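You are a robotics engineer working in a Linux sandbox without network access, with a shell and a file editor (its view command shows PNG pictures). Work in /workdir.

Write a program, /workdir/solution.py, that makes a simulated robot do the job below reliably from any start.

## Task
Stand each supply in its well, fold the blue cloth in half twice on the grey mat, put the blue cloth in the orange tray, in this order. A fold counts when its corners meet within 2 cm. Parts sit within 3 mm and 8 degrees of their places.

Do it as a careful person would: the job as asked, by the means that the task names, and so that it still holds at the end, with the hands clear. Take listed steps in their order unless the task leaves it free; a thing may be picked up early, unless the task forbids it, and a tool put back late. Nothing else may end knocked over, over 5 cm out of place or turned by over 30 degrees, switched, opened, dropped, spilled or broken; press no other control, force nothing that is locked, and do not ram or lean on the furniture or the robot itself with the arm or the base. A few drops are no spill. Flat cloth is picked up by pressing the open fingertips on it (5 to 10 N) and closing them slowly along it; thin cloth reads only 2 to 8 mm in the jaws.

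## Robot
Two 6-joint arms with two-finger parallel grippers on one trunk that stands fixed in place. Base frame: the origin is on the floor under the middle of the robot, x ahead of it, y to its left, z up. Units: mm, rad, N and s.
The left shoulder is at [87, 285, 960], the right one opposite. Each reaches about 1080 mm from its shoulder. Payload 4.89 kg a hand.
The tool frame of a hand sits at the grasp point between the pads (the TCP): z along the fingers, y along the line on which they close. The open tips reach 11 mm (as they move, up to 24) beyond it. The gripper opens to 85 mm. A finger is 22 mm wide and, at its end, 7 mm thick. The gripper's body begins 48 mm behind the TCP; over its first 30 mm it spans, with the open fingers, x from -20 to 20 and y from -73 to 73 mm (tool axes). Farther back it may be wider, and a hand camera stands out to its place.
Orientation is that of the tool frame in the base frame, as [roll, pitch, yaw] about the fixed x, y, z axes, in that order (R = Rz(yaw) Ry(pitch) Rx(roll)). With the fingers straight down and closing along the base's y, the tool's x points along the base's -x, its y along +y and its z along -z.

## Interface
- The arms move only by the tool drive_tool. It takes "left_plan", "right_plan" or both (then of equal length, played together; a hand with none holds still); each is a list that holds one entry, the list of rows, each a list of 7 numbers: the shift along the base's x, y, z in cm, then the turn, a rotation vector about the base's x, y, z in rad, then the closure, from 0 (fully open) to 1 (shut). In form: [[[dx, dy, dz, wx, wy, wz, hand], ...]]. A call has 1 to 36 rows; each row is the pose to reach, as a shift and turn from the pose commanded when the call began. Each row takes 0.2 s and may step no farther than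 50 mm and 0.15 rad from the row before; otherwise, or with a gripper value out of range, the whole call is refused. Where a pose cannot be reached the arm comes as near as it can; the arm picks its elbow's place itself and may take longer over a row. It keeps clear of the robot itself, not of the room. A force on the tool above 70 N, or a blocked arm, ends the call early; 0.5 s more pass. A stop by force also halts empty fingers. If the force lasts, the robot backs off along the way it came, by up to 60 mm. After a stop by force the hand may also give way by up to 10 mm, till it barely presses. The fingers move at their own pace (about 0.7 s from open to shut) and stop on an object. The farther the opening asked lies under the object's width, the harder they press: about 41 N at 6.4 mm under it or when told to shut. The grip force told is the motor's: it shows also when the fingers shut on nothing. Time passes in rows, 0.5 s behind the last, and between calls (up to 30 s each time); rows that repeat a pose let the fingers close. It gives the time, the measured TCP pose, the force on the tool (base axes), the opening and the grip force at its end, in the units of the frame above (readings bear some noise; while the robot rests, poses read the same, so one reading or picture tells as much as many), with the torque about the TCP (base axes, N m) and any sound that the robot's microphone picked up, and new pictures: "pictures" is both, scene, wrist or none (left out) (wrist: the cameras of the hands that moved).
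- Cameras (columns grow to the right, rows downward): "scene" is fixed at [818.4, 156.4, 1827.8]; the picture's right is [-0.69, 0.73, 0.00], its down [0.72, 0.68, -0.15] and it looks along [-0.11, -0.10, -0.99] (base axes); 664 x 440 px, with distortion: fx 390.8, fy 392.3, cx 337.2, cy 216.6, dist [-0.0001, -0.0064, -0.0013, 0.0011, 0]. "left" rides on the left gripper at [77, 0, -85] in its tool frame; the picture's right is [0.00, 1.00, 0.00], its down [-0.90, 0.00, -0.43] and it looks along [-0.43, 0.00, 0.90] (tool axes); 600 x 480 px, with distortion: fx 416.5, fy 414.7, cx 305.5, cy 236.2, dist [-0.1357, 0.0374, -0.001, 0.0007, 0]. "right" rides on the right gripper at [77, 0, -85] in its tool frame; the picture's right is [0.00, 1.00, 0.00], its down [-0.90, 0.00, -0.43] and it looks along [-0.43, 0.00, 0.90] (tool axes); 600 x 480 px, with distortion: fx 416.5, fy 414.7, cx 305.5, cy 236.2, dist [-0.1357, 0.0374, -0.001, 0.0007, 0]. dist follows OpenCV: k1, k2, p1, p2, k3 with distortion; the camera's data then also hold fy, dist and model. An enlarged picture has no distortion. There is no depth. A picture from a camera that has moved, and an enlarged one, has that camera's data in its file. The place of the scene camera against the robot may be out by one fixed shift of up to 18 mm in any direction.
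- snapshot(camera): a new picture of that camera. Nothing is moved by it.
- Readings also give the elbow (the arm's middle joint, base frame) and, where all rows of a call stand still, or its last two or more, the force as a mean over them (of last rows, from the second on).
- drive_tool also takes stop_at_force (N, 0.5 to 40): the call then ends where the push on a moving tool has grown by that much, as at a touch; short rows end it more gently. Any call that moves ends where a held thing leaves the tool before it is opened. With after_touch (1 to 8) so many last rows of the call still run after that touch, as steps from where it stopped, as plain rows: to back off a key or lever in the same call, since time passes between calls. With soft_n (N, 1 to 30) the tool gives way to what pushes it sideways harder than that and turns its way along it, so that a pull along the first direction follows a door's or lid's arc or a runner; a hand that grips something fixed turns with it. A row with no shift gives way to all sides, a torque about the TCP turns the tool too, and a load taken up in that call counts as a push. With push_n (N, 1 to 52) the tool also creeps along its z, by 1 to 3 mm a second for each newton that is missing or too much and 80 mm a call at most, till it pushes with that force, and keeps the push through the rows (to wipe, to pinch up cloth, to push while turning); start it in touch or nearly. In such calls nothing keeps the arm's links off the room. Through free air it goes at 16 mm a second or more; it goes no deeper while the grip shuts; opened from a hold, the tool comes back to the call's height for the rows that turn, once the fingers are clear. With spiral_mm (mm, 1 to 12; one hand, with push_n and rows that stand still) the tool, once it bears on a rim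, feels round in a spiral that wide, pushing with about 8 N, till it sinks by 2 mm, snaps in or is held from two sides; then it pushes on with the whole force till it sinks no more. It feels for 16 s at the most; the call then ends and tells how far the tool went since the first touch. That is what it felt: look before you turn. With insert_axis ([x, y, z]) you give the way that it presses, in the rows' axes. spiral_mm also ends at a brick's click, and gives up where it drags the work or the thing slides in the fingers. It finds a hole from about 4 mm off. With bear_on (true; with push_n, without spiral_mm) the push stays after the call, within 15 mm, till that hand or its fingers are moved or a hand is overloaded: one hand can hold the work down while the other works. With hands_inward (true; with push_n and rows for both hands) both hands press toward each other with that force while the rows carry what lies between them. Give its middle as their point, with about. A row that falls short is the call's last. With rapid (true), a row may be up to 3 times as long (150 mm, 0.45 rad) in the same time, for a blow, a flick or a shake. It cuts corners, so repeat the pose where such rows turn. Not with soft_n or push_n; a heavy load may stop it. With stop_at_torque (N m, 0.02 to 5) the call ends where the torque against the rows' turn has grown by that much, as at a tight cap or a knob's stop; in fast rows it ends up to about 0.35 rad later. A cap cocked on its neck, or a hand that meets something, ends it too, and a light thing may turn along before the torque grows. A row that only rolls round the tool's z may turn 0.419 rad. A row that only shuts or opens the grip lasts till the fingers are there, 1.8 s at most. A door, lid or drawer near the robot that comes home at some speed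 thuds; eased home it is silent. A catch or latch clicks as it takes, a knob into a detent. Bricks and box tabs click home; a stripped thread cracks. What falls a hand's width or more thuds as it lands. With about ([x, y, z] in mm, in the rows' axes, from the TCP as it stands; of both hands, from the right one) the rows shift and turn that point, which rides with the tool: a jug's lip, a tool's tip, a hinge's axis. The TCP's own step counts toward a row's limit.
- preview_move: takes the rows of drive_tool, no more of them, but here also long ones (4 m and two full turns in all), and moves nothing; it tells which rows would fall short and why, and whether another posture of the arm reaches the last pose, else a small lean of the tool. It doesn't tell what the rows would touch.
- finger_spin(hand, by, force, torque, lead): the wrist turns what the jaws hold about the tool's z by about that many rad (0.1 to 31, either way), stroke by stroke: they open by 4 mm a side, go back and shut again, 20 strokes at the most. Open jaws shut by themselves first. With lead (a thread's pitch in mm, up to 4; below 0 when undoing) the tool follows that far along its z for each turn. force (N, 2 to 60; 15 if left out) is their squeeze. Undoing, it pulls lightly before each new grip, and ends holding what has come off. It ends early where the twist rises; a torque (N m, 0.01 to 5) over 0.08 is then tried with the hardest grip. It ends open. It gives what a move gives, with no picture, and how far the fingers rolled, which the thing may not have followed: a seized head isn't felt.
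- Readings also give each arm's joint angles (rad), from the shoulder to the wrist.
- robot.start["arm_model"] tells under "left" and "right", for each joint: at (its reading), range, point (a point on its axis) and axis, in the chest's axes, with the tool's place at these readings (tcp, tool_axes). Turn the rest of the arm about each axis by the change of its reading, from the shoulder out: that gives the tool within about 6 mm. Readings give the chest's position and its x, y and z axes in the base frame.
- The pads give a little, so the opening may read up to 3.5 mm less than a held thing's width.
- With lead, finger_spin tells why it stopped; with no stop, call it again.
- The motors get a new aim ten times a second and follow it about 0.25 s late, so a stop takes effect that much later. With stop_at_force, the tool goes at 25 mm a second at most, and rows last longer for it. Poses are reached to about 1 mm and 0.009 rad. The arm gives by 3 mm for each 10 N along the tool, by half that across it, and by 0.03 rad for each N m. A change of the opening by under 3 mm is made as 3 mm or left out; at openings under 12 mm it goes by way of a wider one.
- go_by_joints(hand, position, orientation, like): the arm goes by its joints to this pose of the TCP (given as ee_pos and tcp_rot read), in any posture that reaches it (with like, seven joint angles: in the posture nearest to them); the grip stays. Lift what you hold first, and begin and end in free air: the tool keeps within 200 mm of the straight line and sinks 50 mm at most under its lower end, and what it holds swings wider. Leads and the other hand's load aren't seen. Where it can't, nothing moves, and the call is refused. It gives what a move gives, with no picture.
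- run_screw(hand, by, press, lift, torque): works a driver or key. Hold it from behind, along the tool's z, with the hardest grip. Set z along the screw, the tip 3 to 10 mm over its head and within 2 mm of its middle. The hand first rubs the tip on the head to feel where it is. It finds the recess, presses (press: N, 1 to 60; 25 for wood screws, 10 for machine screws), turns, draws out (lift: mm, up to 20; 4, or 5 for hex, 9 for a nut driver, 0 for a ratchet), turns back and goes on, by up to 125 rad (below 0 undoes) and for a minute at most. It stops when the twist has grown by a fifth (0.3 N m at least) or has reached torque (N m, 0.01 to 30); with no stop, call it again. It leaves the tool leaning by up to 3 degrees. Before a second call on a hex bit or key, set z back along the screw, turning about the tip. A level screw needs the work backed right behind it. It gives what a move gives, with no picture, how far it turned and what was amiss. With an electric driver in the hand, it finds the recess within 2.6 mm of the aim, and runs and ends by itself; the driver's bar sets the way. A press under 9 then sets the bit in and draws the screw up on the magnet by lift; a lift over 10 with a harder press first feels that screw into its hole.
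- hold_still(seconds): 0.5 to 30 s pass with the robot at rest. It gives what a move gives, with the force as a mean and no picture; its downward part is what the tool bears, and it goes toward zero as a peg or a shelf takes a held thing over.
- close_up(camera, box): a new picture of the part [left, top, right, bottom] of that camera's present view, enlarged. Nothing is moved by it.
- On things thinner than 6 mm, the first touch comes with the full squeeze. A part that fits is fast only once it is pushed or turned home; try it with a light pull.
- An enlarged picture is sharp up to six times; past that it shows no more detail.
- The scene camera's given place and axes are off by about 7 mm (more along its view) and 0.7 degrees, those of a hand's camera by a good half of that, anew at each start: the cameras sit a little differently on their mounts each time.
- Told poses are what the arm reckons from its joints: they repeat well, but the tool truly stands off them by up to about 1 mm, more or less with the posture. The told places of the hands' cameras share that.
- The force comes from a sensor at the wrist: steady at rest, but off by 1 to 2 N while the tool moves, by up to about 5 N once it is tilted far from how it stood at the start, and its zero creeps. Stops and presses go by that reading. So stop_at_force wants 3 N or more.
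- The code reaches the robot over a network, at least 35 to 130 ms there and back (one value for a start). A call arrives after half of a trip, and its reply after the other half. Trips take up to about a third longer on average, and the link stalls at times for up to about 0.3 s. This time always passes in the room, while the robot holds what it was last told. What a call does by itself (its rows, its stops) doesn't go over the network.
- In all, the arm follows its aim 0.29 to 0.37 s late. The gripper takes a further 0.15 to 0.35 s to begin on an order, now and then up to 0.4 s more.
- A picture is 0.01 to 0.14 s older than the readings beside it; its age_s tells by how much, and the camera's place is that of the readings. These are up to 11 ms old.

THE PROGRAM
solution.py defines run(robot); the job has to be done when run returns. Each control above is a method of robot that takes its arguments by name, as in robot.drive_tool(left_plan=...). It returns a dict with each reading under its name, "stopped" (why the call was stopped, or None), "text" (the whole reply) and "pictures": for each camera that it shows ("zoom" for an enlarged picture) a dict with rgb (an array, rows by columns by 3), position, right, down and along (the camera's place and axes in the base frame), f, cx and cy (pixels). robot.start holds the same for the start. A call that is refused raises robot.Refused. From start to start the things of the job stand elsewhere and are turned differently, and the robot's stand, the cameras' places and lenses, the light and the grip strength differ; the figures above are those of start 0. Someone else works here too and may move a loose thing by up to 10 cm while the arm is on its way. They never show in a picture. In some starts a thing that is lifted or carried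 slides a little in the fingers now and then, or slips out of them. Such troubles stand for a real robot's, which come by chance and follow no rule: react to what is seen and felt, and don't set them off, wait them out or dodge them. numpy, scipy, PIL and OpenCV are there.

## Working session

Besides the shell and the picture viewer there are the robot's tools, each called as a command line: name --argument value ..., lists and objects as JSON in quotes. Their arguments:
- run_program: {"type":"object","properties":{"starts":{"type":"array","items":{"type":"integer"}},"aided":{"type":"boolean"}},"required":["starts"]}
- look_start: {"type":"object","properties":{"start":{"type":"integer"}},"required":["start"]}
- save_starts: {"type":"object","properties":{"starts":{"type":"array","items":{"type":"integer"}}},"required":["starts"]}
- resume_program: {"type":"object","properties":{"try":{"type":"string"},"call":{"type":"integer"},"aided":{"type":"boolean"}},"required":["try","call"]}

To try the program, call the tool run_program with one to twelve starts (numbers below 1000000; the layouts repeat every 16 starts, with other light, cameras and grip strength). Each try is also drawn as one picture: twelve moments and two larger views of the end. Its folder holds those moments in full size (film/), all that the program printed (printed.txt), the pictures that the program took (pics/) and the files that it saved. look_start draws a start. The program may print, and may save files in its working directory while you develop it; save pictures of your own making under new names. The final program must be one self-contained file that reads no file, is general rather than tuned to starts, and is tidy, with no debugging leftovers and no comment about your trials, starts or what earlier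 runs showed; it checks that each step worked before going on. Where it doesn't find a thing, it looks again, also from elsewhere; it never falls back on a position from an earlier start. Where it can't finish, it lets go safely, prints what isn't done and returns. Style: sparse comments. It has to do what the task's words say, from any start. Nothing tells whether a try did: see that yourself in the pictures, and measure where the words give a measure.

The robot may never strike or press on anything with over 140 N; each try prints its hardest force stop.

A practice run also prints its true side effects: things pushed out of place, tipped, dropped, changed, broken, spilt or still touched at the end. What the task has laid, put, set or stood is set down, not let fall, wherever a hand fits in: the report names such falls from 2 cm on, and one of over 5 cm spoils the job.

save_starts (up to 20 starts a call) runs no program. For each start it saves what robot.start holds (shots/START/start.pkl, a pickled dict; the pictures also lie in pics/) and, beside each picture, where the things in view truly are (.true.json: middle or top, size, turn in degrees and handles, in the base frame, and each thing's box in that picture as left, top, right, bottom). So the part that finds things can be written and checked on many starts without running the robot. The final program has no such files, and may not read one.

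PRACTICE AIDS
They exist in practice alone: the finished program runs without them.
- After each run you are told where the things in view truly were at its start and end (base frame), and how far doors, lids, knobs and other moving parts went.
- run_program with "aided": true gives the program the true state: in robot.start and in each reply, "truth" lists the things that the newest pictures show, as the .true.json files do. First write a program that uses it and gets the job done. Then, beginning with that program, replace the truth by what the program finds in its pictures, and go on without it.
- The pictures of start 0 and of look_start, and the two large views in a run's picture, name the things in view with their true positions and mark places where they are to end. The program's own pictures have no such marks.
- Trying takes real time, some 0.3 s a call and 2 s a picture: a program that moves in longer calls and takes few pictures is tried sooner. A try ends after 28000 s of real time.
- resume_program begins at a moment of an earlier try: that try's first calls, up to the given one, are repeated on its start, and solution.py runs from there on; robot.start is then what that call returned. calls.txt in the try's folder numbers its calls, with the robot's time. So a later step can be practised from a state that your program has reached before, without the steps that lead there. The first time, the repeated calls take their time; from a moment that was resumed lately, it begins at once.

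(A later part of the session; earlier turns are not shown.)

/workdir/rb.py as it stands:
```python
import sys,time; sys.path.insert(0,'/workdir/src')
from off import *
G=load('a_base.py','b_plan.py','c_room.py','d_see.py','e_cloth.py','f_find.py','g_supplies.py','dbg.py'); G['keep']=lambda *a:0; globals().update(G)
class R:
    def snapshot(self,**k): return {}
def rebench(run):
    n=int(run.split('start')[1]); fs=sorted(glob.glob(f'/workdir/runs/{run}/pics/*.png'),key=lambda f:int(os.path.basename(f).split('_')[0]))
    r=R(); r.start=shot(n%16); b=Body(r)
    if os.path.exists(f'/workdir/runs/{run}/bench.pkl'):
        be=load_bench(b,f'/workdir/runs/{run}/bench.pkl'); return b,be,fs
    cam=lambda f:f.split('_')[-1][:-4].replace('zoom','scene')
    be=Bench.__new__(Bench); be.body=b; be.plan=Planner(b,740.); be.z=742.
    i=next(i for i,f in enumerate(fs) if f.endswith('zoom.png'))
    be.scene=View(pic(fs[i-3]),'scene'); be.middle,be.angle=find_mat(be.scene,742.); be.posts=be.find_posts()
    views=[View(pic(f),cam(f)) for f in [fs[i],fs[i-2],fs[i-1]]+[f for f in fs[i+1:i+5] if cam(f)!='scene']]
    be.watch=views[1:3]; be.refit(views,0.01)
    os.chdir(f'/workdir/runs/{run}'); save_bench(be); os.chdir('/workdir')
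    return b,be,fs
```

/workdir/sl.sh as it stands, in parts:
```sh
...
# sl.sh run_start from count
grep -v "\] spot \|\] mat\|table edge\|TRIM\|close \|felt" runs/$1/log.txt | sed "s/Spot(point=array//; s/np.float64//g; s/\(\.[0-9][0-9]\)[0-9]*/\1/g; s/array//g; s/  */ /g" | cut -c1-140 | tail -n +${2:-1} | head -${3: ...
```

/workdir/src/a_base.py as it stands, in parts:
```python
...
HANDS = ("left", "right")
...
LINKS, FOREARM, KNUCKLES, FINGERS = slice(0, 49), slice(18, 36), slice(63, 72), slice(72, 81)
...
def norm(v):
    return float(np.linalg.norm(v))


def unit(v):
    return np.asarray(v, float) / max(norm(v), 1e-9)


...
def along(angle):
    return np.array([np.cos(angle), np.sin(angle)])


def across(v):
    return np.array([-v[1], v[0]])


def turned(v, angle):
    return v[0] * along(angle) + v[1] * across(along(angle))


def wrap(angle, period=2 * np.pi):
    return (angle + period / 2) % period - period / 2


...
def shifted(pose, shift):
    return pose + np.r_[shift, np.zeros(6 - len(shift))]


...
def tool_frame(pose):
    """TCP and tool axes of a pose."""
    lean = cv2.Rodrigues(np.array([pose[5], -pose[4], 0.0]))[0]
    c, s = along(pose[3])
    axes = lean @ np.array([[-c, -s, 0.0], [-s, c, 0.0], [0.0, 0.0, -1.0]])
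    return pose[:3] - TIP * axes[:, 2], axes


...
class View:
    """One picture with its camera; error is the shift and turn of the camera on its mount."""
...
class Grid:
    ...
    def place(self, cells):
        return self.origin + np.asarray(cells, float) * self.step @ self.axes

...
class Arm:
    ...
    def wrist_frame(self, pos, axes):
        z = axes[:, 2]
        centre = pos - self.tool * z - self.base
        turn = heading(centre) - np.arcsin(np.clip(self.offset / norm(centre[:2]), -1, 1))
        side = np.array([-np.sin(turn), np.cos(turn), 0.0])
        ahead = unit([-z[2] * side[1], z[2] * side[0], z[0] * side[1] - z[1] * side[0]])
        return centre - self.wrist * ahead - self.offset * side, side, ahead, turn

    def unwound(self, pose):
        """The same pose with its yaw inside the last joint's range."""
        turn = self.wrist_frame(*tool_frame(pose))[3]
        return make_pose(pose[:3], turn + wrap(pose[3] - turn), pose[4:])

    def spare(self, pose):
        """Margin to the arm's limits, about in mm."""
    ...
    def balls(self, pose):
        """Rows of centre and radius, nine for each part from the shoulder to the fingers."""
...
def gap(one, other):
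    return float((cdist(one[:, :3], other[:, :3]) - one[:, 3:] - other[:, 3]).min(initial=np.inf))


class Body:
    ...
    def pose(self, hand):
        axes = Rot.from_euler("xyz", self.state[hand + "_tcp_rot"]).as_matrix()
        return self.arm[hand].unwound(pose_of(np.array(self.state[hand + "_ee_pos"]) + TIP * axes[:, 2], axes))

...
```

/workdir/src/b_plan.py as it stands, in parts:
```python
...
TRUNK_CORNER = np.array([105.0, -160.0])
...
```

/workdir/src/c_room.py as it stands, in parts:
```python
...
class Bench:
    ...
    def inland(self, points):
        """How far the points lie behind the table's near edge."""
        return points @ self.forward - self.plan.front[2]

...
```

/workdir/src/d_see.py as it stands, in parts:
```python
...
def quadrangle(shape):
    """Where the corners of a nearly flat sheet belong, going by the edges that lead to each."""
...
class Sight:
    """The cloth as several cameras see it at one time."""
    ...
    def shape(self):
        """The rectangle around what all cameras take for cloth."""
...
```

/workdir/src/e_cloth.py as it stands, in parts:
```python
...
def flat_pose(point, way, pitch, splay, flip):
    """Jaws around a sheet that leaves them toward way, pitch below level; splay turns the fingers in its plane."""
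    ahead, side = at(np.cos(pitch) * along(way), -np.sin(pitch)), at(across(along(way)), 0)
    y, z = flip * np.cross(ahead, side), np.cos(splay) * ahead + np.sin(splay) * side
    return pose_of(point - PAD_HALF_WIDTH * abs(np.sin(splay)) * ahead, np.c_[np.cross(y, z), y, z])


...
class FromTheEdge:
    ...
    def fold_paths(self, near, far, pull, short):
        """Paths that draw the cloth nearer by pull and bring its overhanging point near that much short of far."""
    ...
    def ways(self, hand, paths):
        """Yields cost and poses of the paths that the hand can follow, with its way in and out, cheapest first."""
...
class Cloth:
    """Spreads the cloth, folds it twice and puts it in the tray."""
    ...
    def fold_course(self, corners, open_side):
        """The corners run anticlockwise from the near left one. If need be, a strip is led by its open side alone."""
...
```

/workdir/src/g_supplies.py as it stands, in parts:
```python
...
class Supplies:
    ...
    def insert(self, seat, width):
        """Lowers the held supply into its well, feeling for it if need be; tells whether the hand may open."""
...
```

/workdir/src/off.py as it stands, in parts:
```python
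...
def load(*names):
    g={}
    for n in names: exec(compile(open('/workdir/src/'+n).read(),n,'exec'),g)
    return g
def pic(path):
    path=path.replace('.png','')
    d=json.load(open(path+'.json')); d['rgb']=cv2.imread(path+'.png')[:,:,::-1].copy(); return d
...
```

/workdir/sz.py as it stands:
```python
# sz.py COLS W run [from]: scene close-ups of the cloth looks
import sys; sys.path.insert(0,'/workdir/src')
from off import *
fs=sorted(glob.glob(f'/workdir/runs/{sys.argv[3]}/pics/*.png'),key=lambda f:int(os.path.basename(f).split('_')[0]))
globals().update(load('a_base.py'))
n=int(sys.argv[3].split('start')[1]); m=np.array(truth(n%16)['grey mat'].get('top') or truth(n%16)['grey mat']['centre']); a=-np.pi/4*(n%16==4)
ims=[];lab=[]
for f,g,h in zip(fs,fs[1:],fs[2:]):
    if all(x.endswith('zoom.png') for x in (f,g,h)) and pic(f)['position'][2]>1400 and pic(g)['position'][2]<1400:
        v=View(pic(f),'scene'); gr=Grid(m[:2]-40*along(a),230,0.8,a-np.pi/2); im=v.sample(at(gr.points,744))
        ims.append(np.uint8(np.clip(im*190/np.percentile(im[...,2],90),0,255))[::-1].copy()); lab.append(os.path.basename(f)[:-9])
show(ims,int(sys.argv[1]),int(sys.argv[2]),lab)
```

View /workdir/view/m.png

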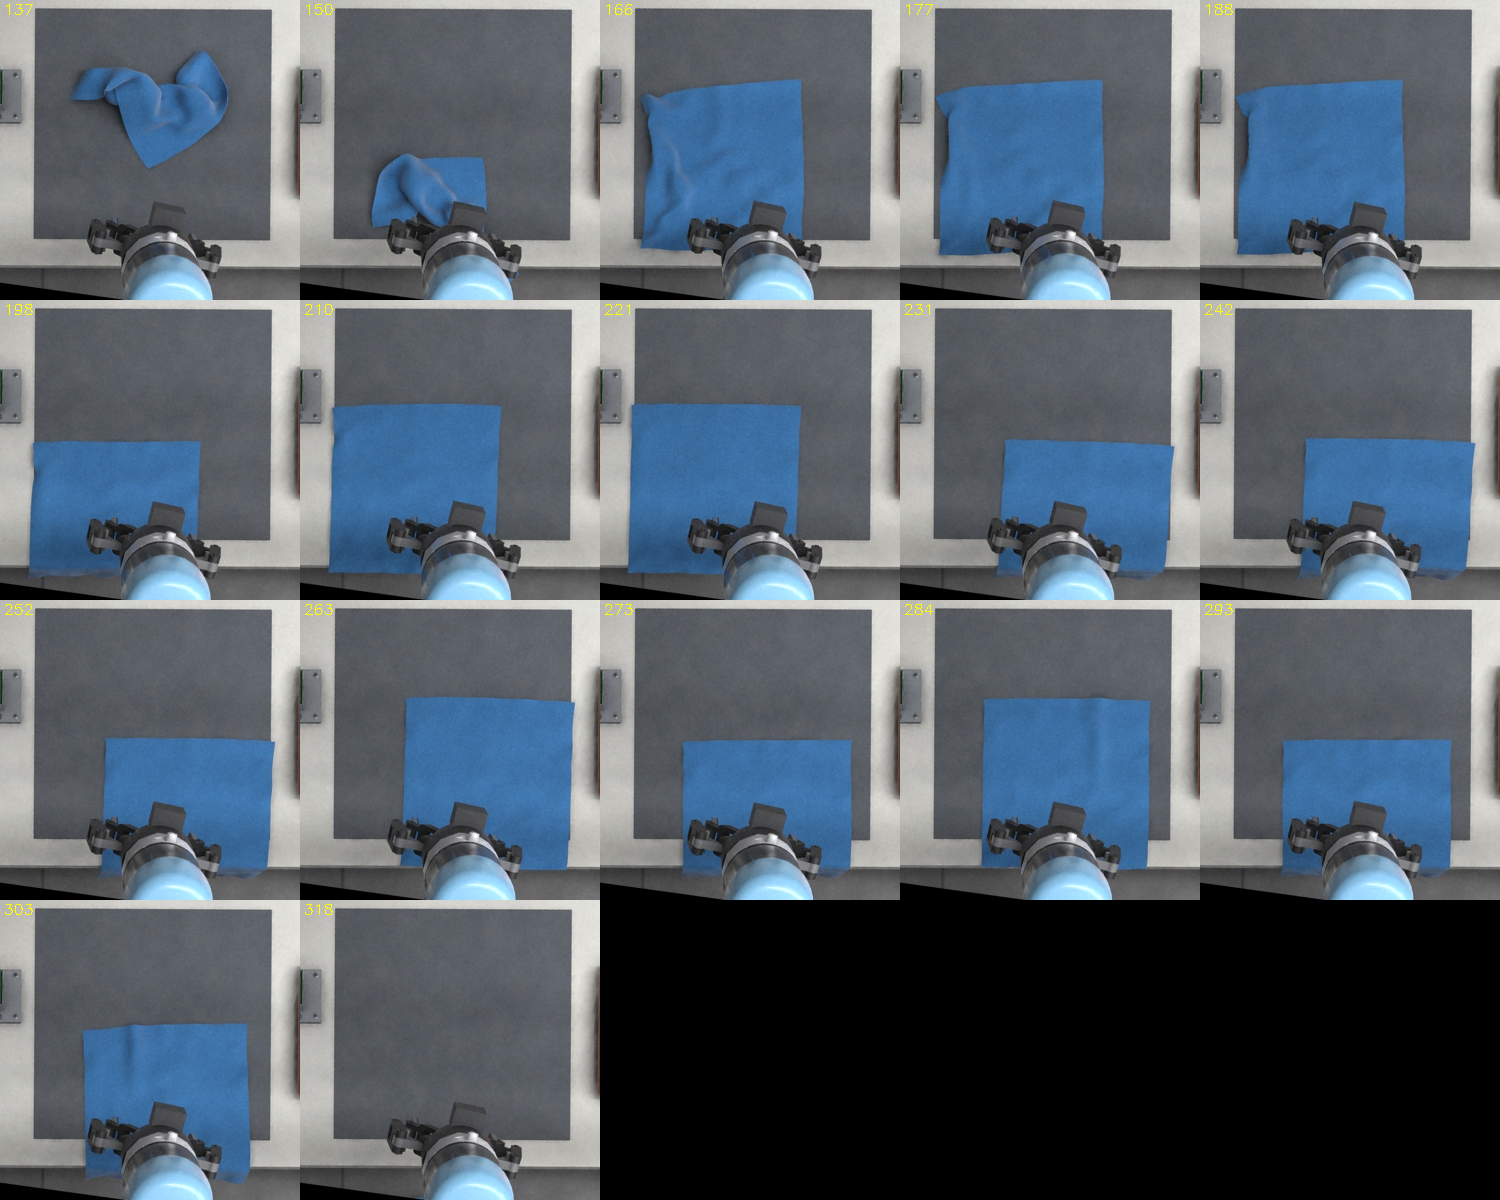

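View /workdir/runs/051_start244/film.png

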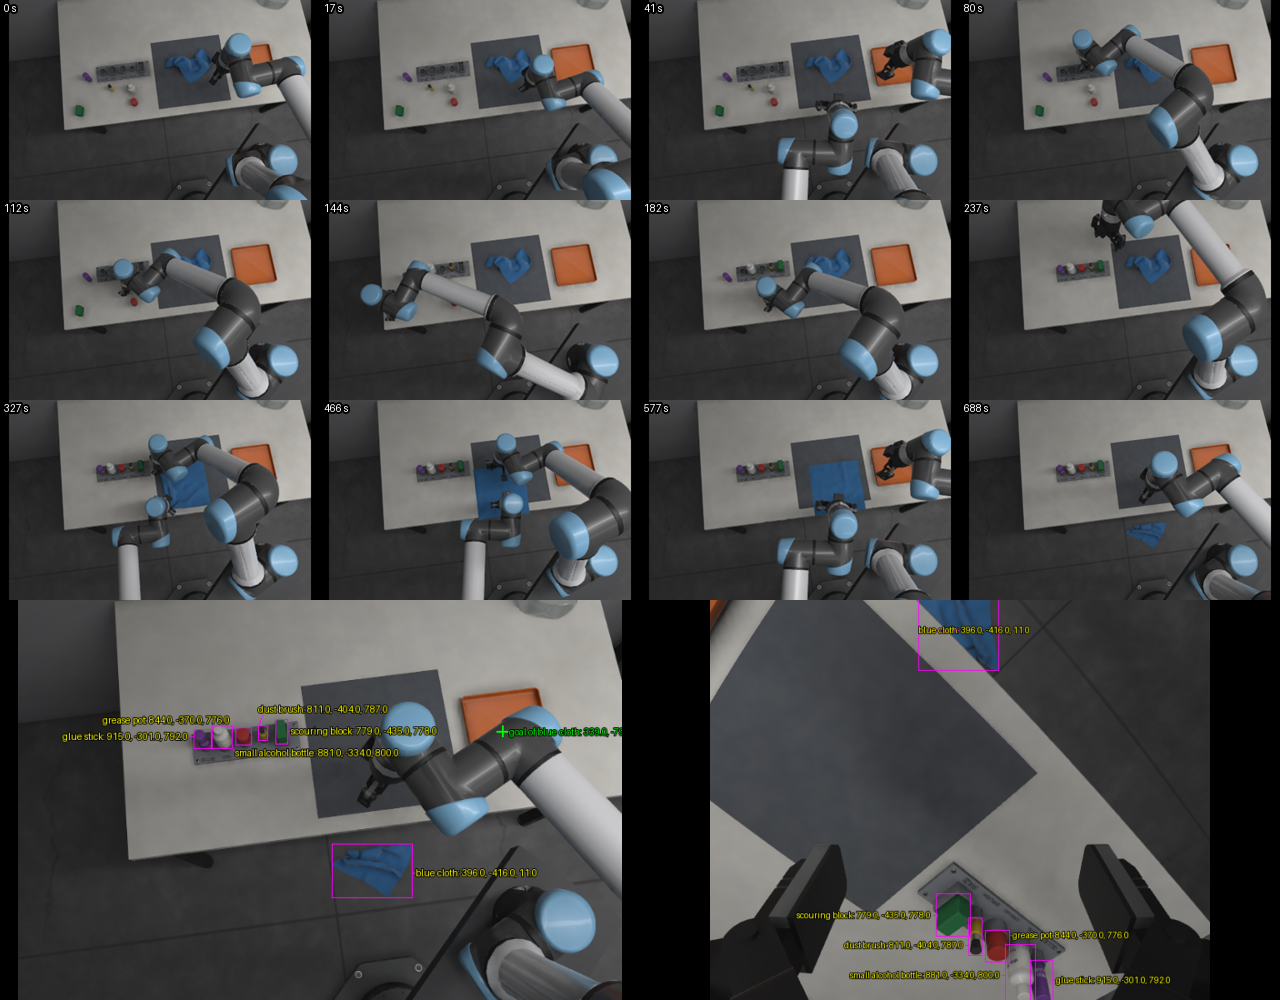

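```bash
cd /workdir && grep -h "table edge" runs/04*/log.txt | awk '{print $4}' | sort -n | uniq -c | tr '\n' ';'; cat > /tmp/p.py <<'EOF'
import sys; sys.path.insert(0,'/workdir')
from rb import *
for r in ('051_start244','051_start228'): b,be,fs=rebench(r)
EOF
python3 /tmp/p.py | cut -c1-80;  python3 sz.py 10 190 051_start228
```

```text
     18 214.0;     44 214.5;     84 215.0;      4 215.5;      1 216.0;      1 260.0;[1] mat [ 575.376 -576.859  741.999   -0.787  174.99   179.919] 0.1 {'left': arr
[1] table edge 264.5
[3] mat [ 576.293 -576.718  742.      -0.786  174.892  179.837] 0.09 {'left': ar
[3] table edge 214.5
```

View /workdir/view/m.png

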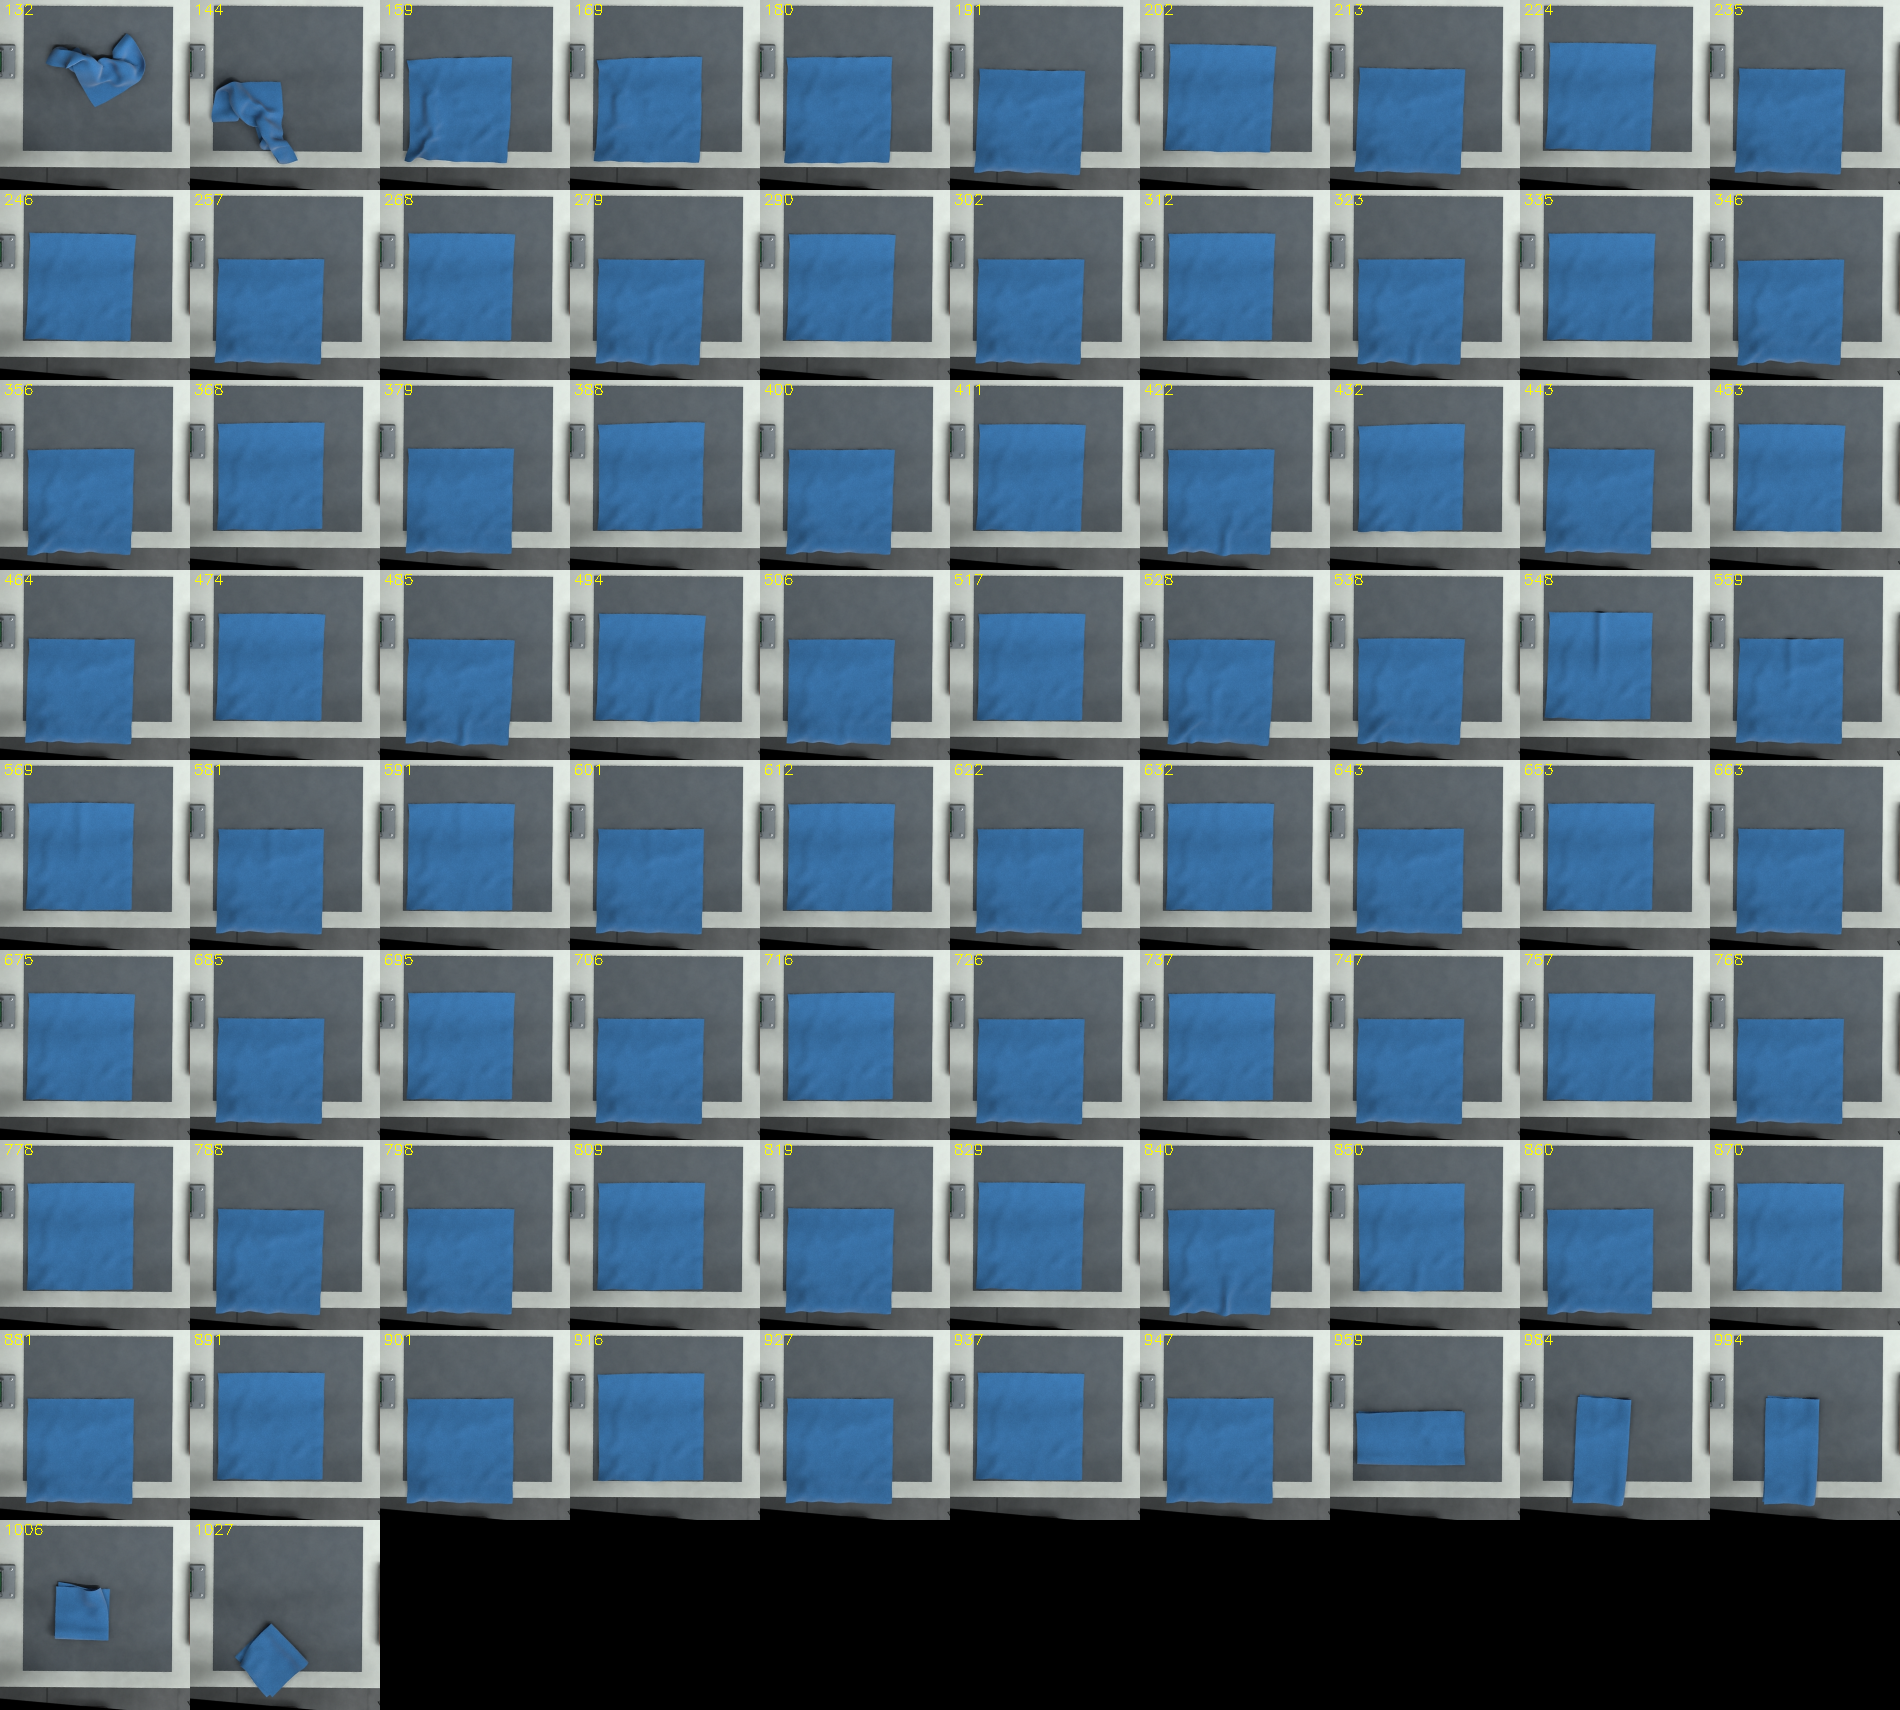

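```bash
cd /workdir && cat > /tmp/p.py <<'EOF'
import sys; sys.path.insert(0,'/workdir')
from rb import *
b,be,fs=rebench('051_start228')
be.plan.things=np.array([[*be.middle+turned([45,y],be.angle),z,rad+12] for y,rad,h in ((242,23,60),(288,9.5,78),(335,16,56),(386,19,104),(435,13,88)) for z in 740+np.linspace(15,h-10,3)])
c=Cloth(be); Q=[]
for k in (191,213,235,257,379,581,947):
    views=[View(pic(f'/workdir/runs/051_start228/pics/{k+i:03d}_zoom.png'),cam,b.error[cam]) for i,cam in enumerate(('scene','left','right'))]
    q=quadrangle(Sight(views,be.white,be.middle,744).shape())
    goal=np.array([be.place(-15,167),be.place(-15,-83),be.place(235,-83),be.place(235,167)]); q=q[cdist(goal,q).argmin(1)]
    Q.append(q)
    print(k,be.inland(q).round(),((q-be.middle)@across(be.forward)).round(),c.fold_course(q,np.zeros(2))[0])
pickle.dump(Q,open('/tmp/Q.pkl','wb'))
q=Q[0]; inset=20*unit(q[1]-q[0])
for pull in (0,35,66):
    L=[list(islice(c.edge.ways(h,c.edge.fold_paths(*side,pull,4)),200)) for h,side in zip(HANDS,[q[[0,3]]+inset,q[[1,2]]-inset])]
    print(pull,[len(l) for l in L])
    if all(L):
        B=[[[b.arm[h].balls(p) for p in poses[1:-3:2]] for _,poses in l] for h,l in zip(HANDS,L)]
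        M=np.array([[min(map(gap,x,y)) for y in B[1]] for x in B[0]]); print(' room 25x25',M[:25,:25].max(),'all',M.max(),np.unravel_index(M.argmax(),M.shape),(M>8).sum(), np.argwhere(M>8)[:5].tolist())
EOF
python3 /tmp/p.py | cut -c1-200
```

```text
191 [ -7. -14. 236. 238.] [174. -75. -89. 164.] inf
213 [ -7. -13. 240. 241.] [173. -77. -90. 164.] inf
235 [ -7. -13. 240. 239.] [172. -78. -89. 165.] inf
257 [ -7. -13. 240. 237.] [172. -79. -87. 166.] inf
379 [ -8. -13. 242. 239.] [170. -79. -86. 167.] inf
581 [ -8. -13. 240. 237.] [170. -81. -86. 166.] 3.9308504690880426
947 [ -8. -13. 242. 239.] [168. -83. -85. 170.] 3.9783075914208226
0 [0, 0]
35 [0, 0]
66 [24, 0]
```

```bash
cd /workdir && cat > /tmp/p.py <<'EOF'
import sys; sys.path.insert(0,'/workdir')
from rb import *
b,be,fs=rebench('051_start228')
c=Cloth(be); Q=pickle.load(open('/tmp/Q.pkl','rb')); P=be.plan
def margins(hand,pose):
    arm=b.arm[hand]; balls=arm.balls(pose)
    away = np.hypot(np.maximum(P.front[2] - balls[:, :2] @ P.front[:2], 0), np.maximum(balls[:, 2] - P.table, 0))
    trunk = np.linalg.norm(np.maximum((balls[:, :3] - arm.base)[:, ::2] - TRUNK_CORNER, 0), axis=1)
    pos, axes = tool_frame(pose); self=arm
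    wrist, side, ahead, turn = self.wrist_frame(pos, axes)
    roll = np.arctan2(-axes[:, 1] @ ahead, -axes[:, 0] @ ahead)
    roll = pose[3] - turn + wrap(roll - pose[3] + turn)
    bend = (self.fore ** 2 + wrist @ wrist - self.upper ** 2) / (2 * self.fore * norm(wrist))
    pitch = (np.arctan2(wrist[:2] @ along(turn), wrist[2]) + np.arccos(np.clip(bend, -1, 1)) + np.arctan2(ahead[2], ahead[:2] @ along(turn)))
    return dict(far=self.upper + self.fore - norm(wrist)-12, near=norm(wrist) - 212, pitch=200 * (self.pitch_limit - pitch)-12, roll=200 * (2.95 - abs(roll))-12, side=500 * (0.92 - abs(axes[:, 2] @ side))-12,
      table=(away-balls[:,3])[:72].min()-20,trunk=(trunk-balls[:,3])[:72].min()-20,knuck=gap(balls[KNUCKLES], balls[FOREARM])-34)
q=Q[0]; inset=20*unit(q[1]-q[0])
for hand,side in zip(HANDS,[q[[0,3]]+inset,q[[1,2]]-inset]):
 for pull in (0,35,66):
  res=[]
  for (cost,rows),splay,flip in product(c.edge.fold_paths(*side,pull,4),np.arange(-10,11)*.11,(1,-1)):
    poses = np.array([flat_pose(*row, splay, flip) for row in rows]); poses[0] = b.arm[hand].unwound(poses[0]); poses[:, 3] = np.unwrap(poses[:, 3])
    if b.arm[hand].spare(poses[0])<-15: continue
    poses=[shifted(poses[0], -40 * along(rows[0][1])),*poses]
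    m=sorted((round(v),k,i) for i,p in enumerate(poses) for k,v in margins(hand,p).items())[:3]
    res.append((m,round(rows[0][2],2),round(rows[-1][2],2),round(splay,2),flip))
  res.sort(reverse=True); print(hand,pull,sum(r[0][0][0]>=0 for r in res))
  for r in res[:3]: print('  ',r)
EOF
python3 /tmp/p.py | sed 's/np.float64//g' | cut -c1-200
```

```text
left 0 0
   ([(-19, 'far', 7), (2, 'table', 7), (28, 'far', 6)], (0.6), (0.75), (-0.22), 1)
   ([(-19, 'far', 7), (2, 'table', 7), (28, 'far', 6)], (0.6), (0.75), (-0.22), -1)
   ([(-19, 'far', 7), (2, 'table', 7), (28, 'far', 6)], (0.45), (0.75), (-0.22), 1)
left 35 40
   ([(2, 'table', 7), (16, 'far', 7), (44, 'table', 1)], (0.6), (0.75), (-0.22), 1)
   ([(2, 'table', 7), (16, 'far', 7), (44, 'table', 1)], (0.6), (0.75), (-0.22), -1)
   ([(2, 'table', 7), (16, 'far', 7), (44, 'table', 1)], (0.45), (0.75), (-0.22), 1)
left 66 112
   ([(15, 'far', 7), (25, 'table', 7), (44, 'table', 1)], (0.6), (1.0), (-0.22), 1)
   ([(15, 'far', 7), (25, 'table', 7), (44, 'table', 1)], (0.6), (1.0), (-0.22), -1)
   ([(15, 'far', 7), (25, 'table', 7), (44, 'table', 1)], (0.45), (1.0), (-0.22), 1)
right 0 5
   ([(4, 'knuck', 0), (11, 'knuck', 1), (11, 'knuck', 2)], (0.6), (2.2), (-0.55), -1)
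   ([(4, 'knuck', 0), (11, 'knuck', 1), (11, 'knuck', 2)], (0.6), (1.9), (-0.55), -1)
   ([(4, 'knuck', 0), (11, 'knuck', 1), (11, 'knuck', 2)], (0.6), (1.6), (-0.55), -1)
right 35 5
   ([(4, 'knuck', 0), (11, 'knuck', 1), (12, 'side', 1)], (0.6), (2.2), (-0.55), -1)
   ([(4, 'knuck', 0), (11, 'knuck', 1), (12, 'side', 1)], (0.6), (1.9), (-0.55), -1)
   ([(4, 'knuck', 0), (11, 'knuck', 1), (12, 'side', 1)], (0.6), (1.6), (-0.55), -1)
right 66 5
   ([(4, 'knuck', 0), (11, 'knuck', 1), (12, 'side', 1)], (0.6), (2.2), (-0.55), -1)
   ([(4, 'knuck', 0), (11, 'knuck', 1), (12, 'side', 1)], (0.6), (1.9), (-0.55), -1)
   ([(4, 'knuck', 0), (11, 'knuck', 1), (12, 'side', 1)], (0.6), (1.6), (-0.55), -1)
```

```bash
cd /workdir && wc -l src/* solution.py && cat src/c_room.py
```

```text
   318 src/a_base.py
   159 src/b_plan.py
   255 src/c_room.py
   206 src/d_see.py
    90 src/dbg.py
   719 src/e_cloth.py
     8 src/exp.py
    20 src/exp_fold.py
    31 src/exp_loop.py
     6 src/exp_sup.py
   124 src/f_find.py
   294 src/g_supplies.py
    34 src/h_run.py
    11 src/kin_test.py
    13 src/logwrap.py
    19 src/off.py
   387 src/old2_e_cloth.py
   422 src/old3_e_cloth.py
   541 src/old4_e_cloth.py
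   464 src/old5_e_cloth.py
   508 src/old6_e_cloth.py
   213 src/old_base.py
    66 src/old_dbg.py
   288 src/old_e_cloth.py
   116 src/x_edge.py
  2037 solution.py
  7349 total

# ---------------------------------------------------------------- the bench

USUAL_TABLE_HEIGHT = 740.0
MAT_HALF = np.array([175.0, 180.0])
MAT_THICKNESS = 2.0


def balanced(rgb, white):
    """Shares of red, green and blue, with the given colour as neutral."""
    rgb = (np.asarray(rgb, np.float32) + 2) / (white + 2)
    return rgb / rgb.sum(-1, keepdims=True)


def blobs(mask, least=1):
    """The mask's connected parts, largest first."""
    count, labels, stats, _ = cv2.connectedComponentsWithStats(mask.astype(np.uint8))
    order = sorted(range(1, count), key=lambda i: -stats[i, cv2.CC_STAT_AREA])
    return [labels == i for i in order if stats[i, cv2.CC_STAT_AREA] >= least]


def find_mat(view, z):
    """Middle and direction of the dark square on the light table."""
    centre = view.on_level(view.c, z)
    best = (0.0, None, None)
    for angle in heading(centre) + np.radians(np.arange(-45, 45, 2.0)):
        grid = Grid(centre, 750, 5.0, angle)
        grey = np.log(view.sample(at(grid.points, z)).min(-1) + 10)
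        sides = []
        for axis, sign in product((0, 1), (1, -1)):
            rise = np.roll(grey, -2 * sign, 1 - axis) - np.roll(grey, 2 * sign, 1 - axis)
            rise = ndimage.uniform_filter1d(np.clip(rise, -0.3, 0.6), 64, axis)
            sides.append(np.roll(rise, -sign * int(MAT_HALF[axis] / grid.step), 1 - axis))
        score = cv2.blur(np.mean(sides, 0), (3, 3))
        row, column = np.unravel_index(score.argmax(), score.shape)
        if score[row, column] > best[0]:
            best = (score[row, column], grid.points[row, column], angle)
    score, middle, angle = best
    if score < 0.36:
        return None
    return middle, heading(middle) + wrap(angle - heading(middle), np.pi / 2)


def mat_edges(view, middle, angle, z, search):
    """Pixels on each side of the mat, as {side: pixels}."""
    found = {}
    out = np.arange(-search - 6, search + 6.1, 0.5)
    spots = np.linspace(-160, 160, 41)
    for side in range(4):
        normal = along(angle + side * np.pi / 2)
        foot = middle + normal * MAT_HALF[side % 2] + np.outer(spots, across(normal))
        points = at(foot[:, None] + out[:, None] * normal, z)
        rgb = sum(view.sample(points + at(across(normal) * k, 0)) for k in (-2, -1, 0, 1, 2)) / 5
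        grey = ndimage.gaussian_filter1d(rgb.mean(-1), 2.5, axis=1)
        rise = np.gradient(grey, axis=1)
        peak = 12 + rise[:, 12:-12].argmax(1)
        rows = np.arange(len(spots))
        inner, outer = rgb[rows, peak - 11], rgb[rows, peak + 11]
        ratio = outer.mean(1) / (inner.mean(1) + 1)
        good = (ratio > 1.45) & (ratio < 3.2) & (abs(balanced(inner, outer) - 1 / 3).max(1) < 0.06)
        good &= view.shows(points[rows, peak - 11]) & view.shows(points[rows, peak + 11])
        a, b, c = (rise[rows, peak + k] for k in (-1, 0, 1))
        offset = out[peak] + np.clip(0.25 * (a - c) / np.minimum(a - 2 * b + c, -1e-6), -0.5, 0.5)
        agree = np.zeros(len(spots), bool)
        for i, j in combinations(np.flatnonzero(good)[::2], 2):
            line = offset[i] + (offset[j] - offset[i]) * (spots - spots[i]) / (spots[j] - spots[i])
            near = good & (abs(offset - line) < 0.9)
            agree = near if near.sum() > agree.sum() else agree
        if agree.sum() >= 9:
            found[side] = view.project(at(foot + offset[:, None] * normal, z))[agree]
    return found


def adjust(views, mat, height_doubt):
    """Fits the mat (x, y, z, angle, half sides) and each camera's mounting error to the mat's edges."""
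    cameras = sorted({view.camera for view in views})
    doubt = [60.0, 60.0, height_doubt, 0.1, 0.3, 0.3]
    for camera in cameras:
        doubt += [14.0] * 3 + [0.012] * 3 if camera == "scene" else [3.5] * 3 + [0.006] * 3
    doubt = np.array(doubt)
    first = np.r_[mat, np.zeros(6 * len(cameras))]

    def unpack(x):
        values = first + x * doubt
        errors = dict(zip(cameras, values[6:].reshape(-1, 6)))
        return values[:6], errors, [View(v.picture, v.camera, errors[v.camera]) for v in views]

    def misses(x):
        fit, _, moved = unpack(x)
        return np.concatenate([
            (view.on_level(pixels, fit[2]) - fit[:2]) @ along(fit[3] + side * np.pi / 2) - fit[4 + side % 2]
            for view, sides in zip(moved, edges) for side, pixels in sides.items()])

    x = np.zeros(len(first))
    for search in (34, 10, 4):
        fit, _, moved = unpack(x)
        edges = [mat_edges(view, fit[:2], fit[3], fit[2], search) for view in moved]
        if not any(edges):
            raise Failure("the mat's edges are not visible")
        x = optimize.least_squares(lambda x: np.r_[misses(x) / 0.8, x], x, loss="soft_l1", f_scale=2.0).x
    return unpack(x)[:2] + (float(np.median(abs(misses(x)))),)


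class Bench:
    """Where the mat and the table are, and from where they are watched."""

    def __init__(self, body):
        self.body = body
        self.plan = Planner(body, USUAL_TABLE_HEIGHT)
        self.z = USUAL_TABLE_HEIGHT + MAT_THICKNESS
        self.scene = body.look("scene")
        found = find_mat(self.scene, self.z)
        if found is None:
            self.plan.park()
            self.scene = body.look("scene")
            found = find_mat(self.scene, self.z)
        if found is None:
            raise Failure("the mat was not found")
        self.middle, self.angle = found
        self.posts = self.find_posts()

    @property
    def table(self):
        return self.z - MAT_THICKNESS

    @property
    def forward(self):
        return along(self.angle)

    def inland(self, points):
        """How far the points lie behind the table's near edge."""
        return points @ self.forward - self.plan.front[2]

    def place(self, inland, aside):
        return self.middle + turned([inland - self.inland(self.middle), aside], self.angle)

    def square(self, centre, half, z):
        return at([centre + turned(np.multiply(s, half), self.angle) for s in product((-1, 1), repeat=2)], z)

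    def shade(self, balls, points):
        """The share of the points that the balls hide from the scene camera."""
        sights = points - self.scene.pos
        sights /= np.linalg.norm(sights, axis=1, keepdims=True)
        centres = balls[:, :3] - self.scene.pos
        apart = (centres ** 2).sum(1) - (sights @ centres.T) ** 2
        return float((apart < (balls[:, 3] + 15) ** 2).any(1).mean())

    def past_arms(self, points, parts=slice(None)):
        """A close-up from the scene camera, less what those parts of the arms hide."""
        view = self.body.enlarge(self.scene, points)
        for hand, pose in self.body.aim.items():
            view.cover(self.body.arm[hand].balls(pose)[parts])
        return view

    def lookouts(self, hand, centre, slants):
        """Cost, pose and balls of the poses from which the hand sees an area; hiding it from the scene camera costs."""
        area = at(Grid(centre, 210, 35.0, self.angle).points.reshape(-1, 2), self.z)
        arm = self.body.arm[hand]
        straight = heading(centre - arm.base[:2]) + 0.3 * np.sign(arm.offset)
        for swing, slant in product(np.arange(-5, 6) * 0.2, slants):
            pose = self.plan.camera_pose(hand, at(centre, self.z), straight + swing, slant, 490, 0.1)
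            balls = self.plan.clear(hand, pose, 25)
            if balls is not None:
                yield 30 * self.shade(balls, area) + swing ** 2 + 2 * slant, pose, balls

    def find_posts(self):
        """A pose for each hand that looks at the mat."""
        lists = [self.lookouts(hand, self.middle, (0.5, 0.62, 0.75)) for hand in HANDS]
        for pair in sorted(product(*lists), key=lambda pair: pair[0][0] + pair[1][0]):
            if gap(pair[0][2], pair[1][2]) > 90:
                return {h: choice[1] for h, choice in zip(HANDS, pair)}
        raise Failure("the hands cannot look at the mat")

    def stand_back(self):
        if not self.plan.travel(self.posts, FULL_OPENING):
            raise Failure("the arms cannot get clear")

    def look_down(self, target, distance, above=0.0):
        """A picture from as straight above the target as a hand can get."""
        body = self.body
        hands = sorted(HANDS, key=lambda h: norm(target - body.arm[h].base))
        for slant, hand, swing in product((0.0, 0.15, 0.3, 0.45), hands, (0, 0.4, -0.4, 0.8, -0.8, 1.6, -1.6)):
            pose = self.plan.camera_pose(hand, target, heading(target - body.arm[hand].base) + swing, slant, distance, above)
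            if self.plan.approach({hand: pose}, FULL_OPENING):
                body.grip([hand], FULL_OPENING)
                return body.look(hand)
        raise Failure("no hand can look closely")

    def calibrate(self):
        """Views the mat from several sides and corrects the cameras by it."""
        body, plan = self.body, self.plan
        self.stand_back()
        self.watch = [body.look(h) for h in HANDS]
        views = [body.enlarge(self.scene, self.square(self.middle - 20 * self.forward, (220, 195), self.z))] + self.watch
        if QUICK: return self.refit(views, 0.5)
        self.refit(views, 40.0)
        height_doubt = 0.01 if self.feel_height() else 40.0
        self.stand_back()
        for hand in HANDS:
            for swings in ((1.9, 1.6, 1.3, 1.0, 0.7, 0.4), (-1.9, -1.6, -1.3, -1.0, -0.7, -0.4)):
                for swing, slant in product(swings, (0.35, 0.2, 0.5)):
                    target = at(self.middle - 40 * along(self.angle), self.z)
                    pose = plan.camera_pose(hand, target, self.posts[hand][3] + swing, slant, 400, 0.05)
                    balls = plan.clear(hand, pose)
                    other = body.arm[OTHER[hand]].balls(body.aim[OTHER[hand]])
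                    if balls is not None and gap(balls, other) > 40 and plan.travel({hand: pose}):
                        body.grip([hand], FULL_OPENING)
                        views.append(body.look(hand))
                        break
            self.stand_back()
        self.refit(views, height_doubt)

    def feel_height(self):
        """Touches the mat where it is bare."""
        body, grid = self.body, Grid(self.middle, 170, 5.0, self.angle)
        colours = self.scene.sample(at(grid.points, self.z)) / self.white["scene"]
        room = grid.step * ndimage.distance_transform_edt(np.pad(abs(np.log(colours + 0.01)).max(-1) < 0.35, 1))[1:-1, 1:-1]
        merit = np.minimum(room, 50) - self.inland(grid.points) / 20
        point = at(grid.points[np.unravel_index(merit.argmax(), merit.shape)], self.z)
        hand = min(HANDS, key=lambda h: norm(point - body.arm[h].base))
        pose = make_pose(point, heading(point - body.arm[hand].base))
        if not self.plan.approach({hand: raised(pose, 130)}, 0):
            return False
        body.move(hand, raised(pose, 16), speed=120, dwell=1)
        touched = body.move(hand, raised(pose, -16), speed=8, stop_at_force=4)
        rep(body, "felt", [hand])
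        if touched:
            self.z = body.pose(hand)[2]
        body.move(hand, raised(pose, 130))
        return bool(touched)

    def refit(self, views, height_doubt):
        mat, errors, miss = adjust(views, np.r_[self.middle, self.z, self.angle, MAT_HALF], height_doubt)
        note("mat", mat, miss, errors)
        if miss > 1.0:
            raise Failure("the cameras do not agree on the mat")
        self.middle, self.z, self.angle = mat[:2], mat[2], mat[3]
        self.plan.table = self.table
        self.plan.front = self.table_edge(View(views[0].picture, "scene", errors["scene"]))
        self.body.error.update(errors)
        self.scene = View(self.scene.picture, "scene", errors["scene"])
        self.white = {view.camera: self.mat_colour(view) for view in views}

    def table_edge(self, view):
        """The inward normal of the table's near edge, and its offset."""
        out = np.arange(MAT_HALF[0] + 8, MAT_HALF[0] + 120, 0.5)
        points = at([[self.middle + turned([-x, y], self.angle) for x in out] for y in range(-150, 151, 5)], self.table)
        fall = -ndimage.gaussian_filter1d(np.median(view.sample(points).mean(-1), 0), 2.0, order=1)
        note("table edge", out[fall.argmax()])
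        return np.r_[self.forward, self.middle @ self.forward - out[fall.argmax()]]

    def mat_colour(self, view):
        points = at(Grid(self.middle, 150, 6.0, self.angle).points, self.z)
        return np.median(view.sample(points)[view.shows(points)], 0)
```

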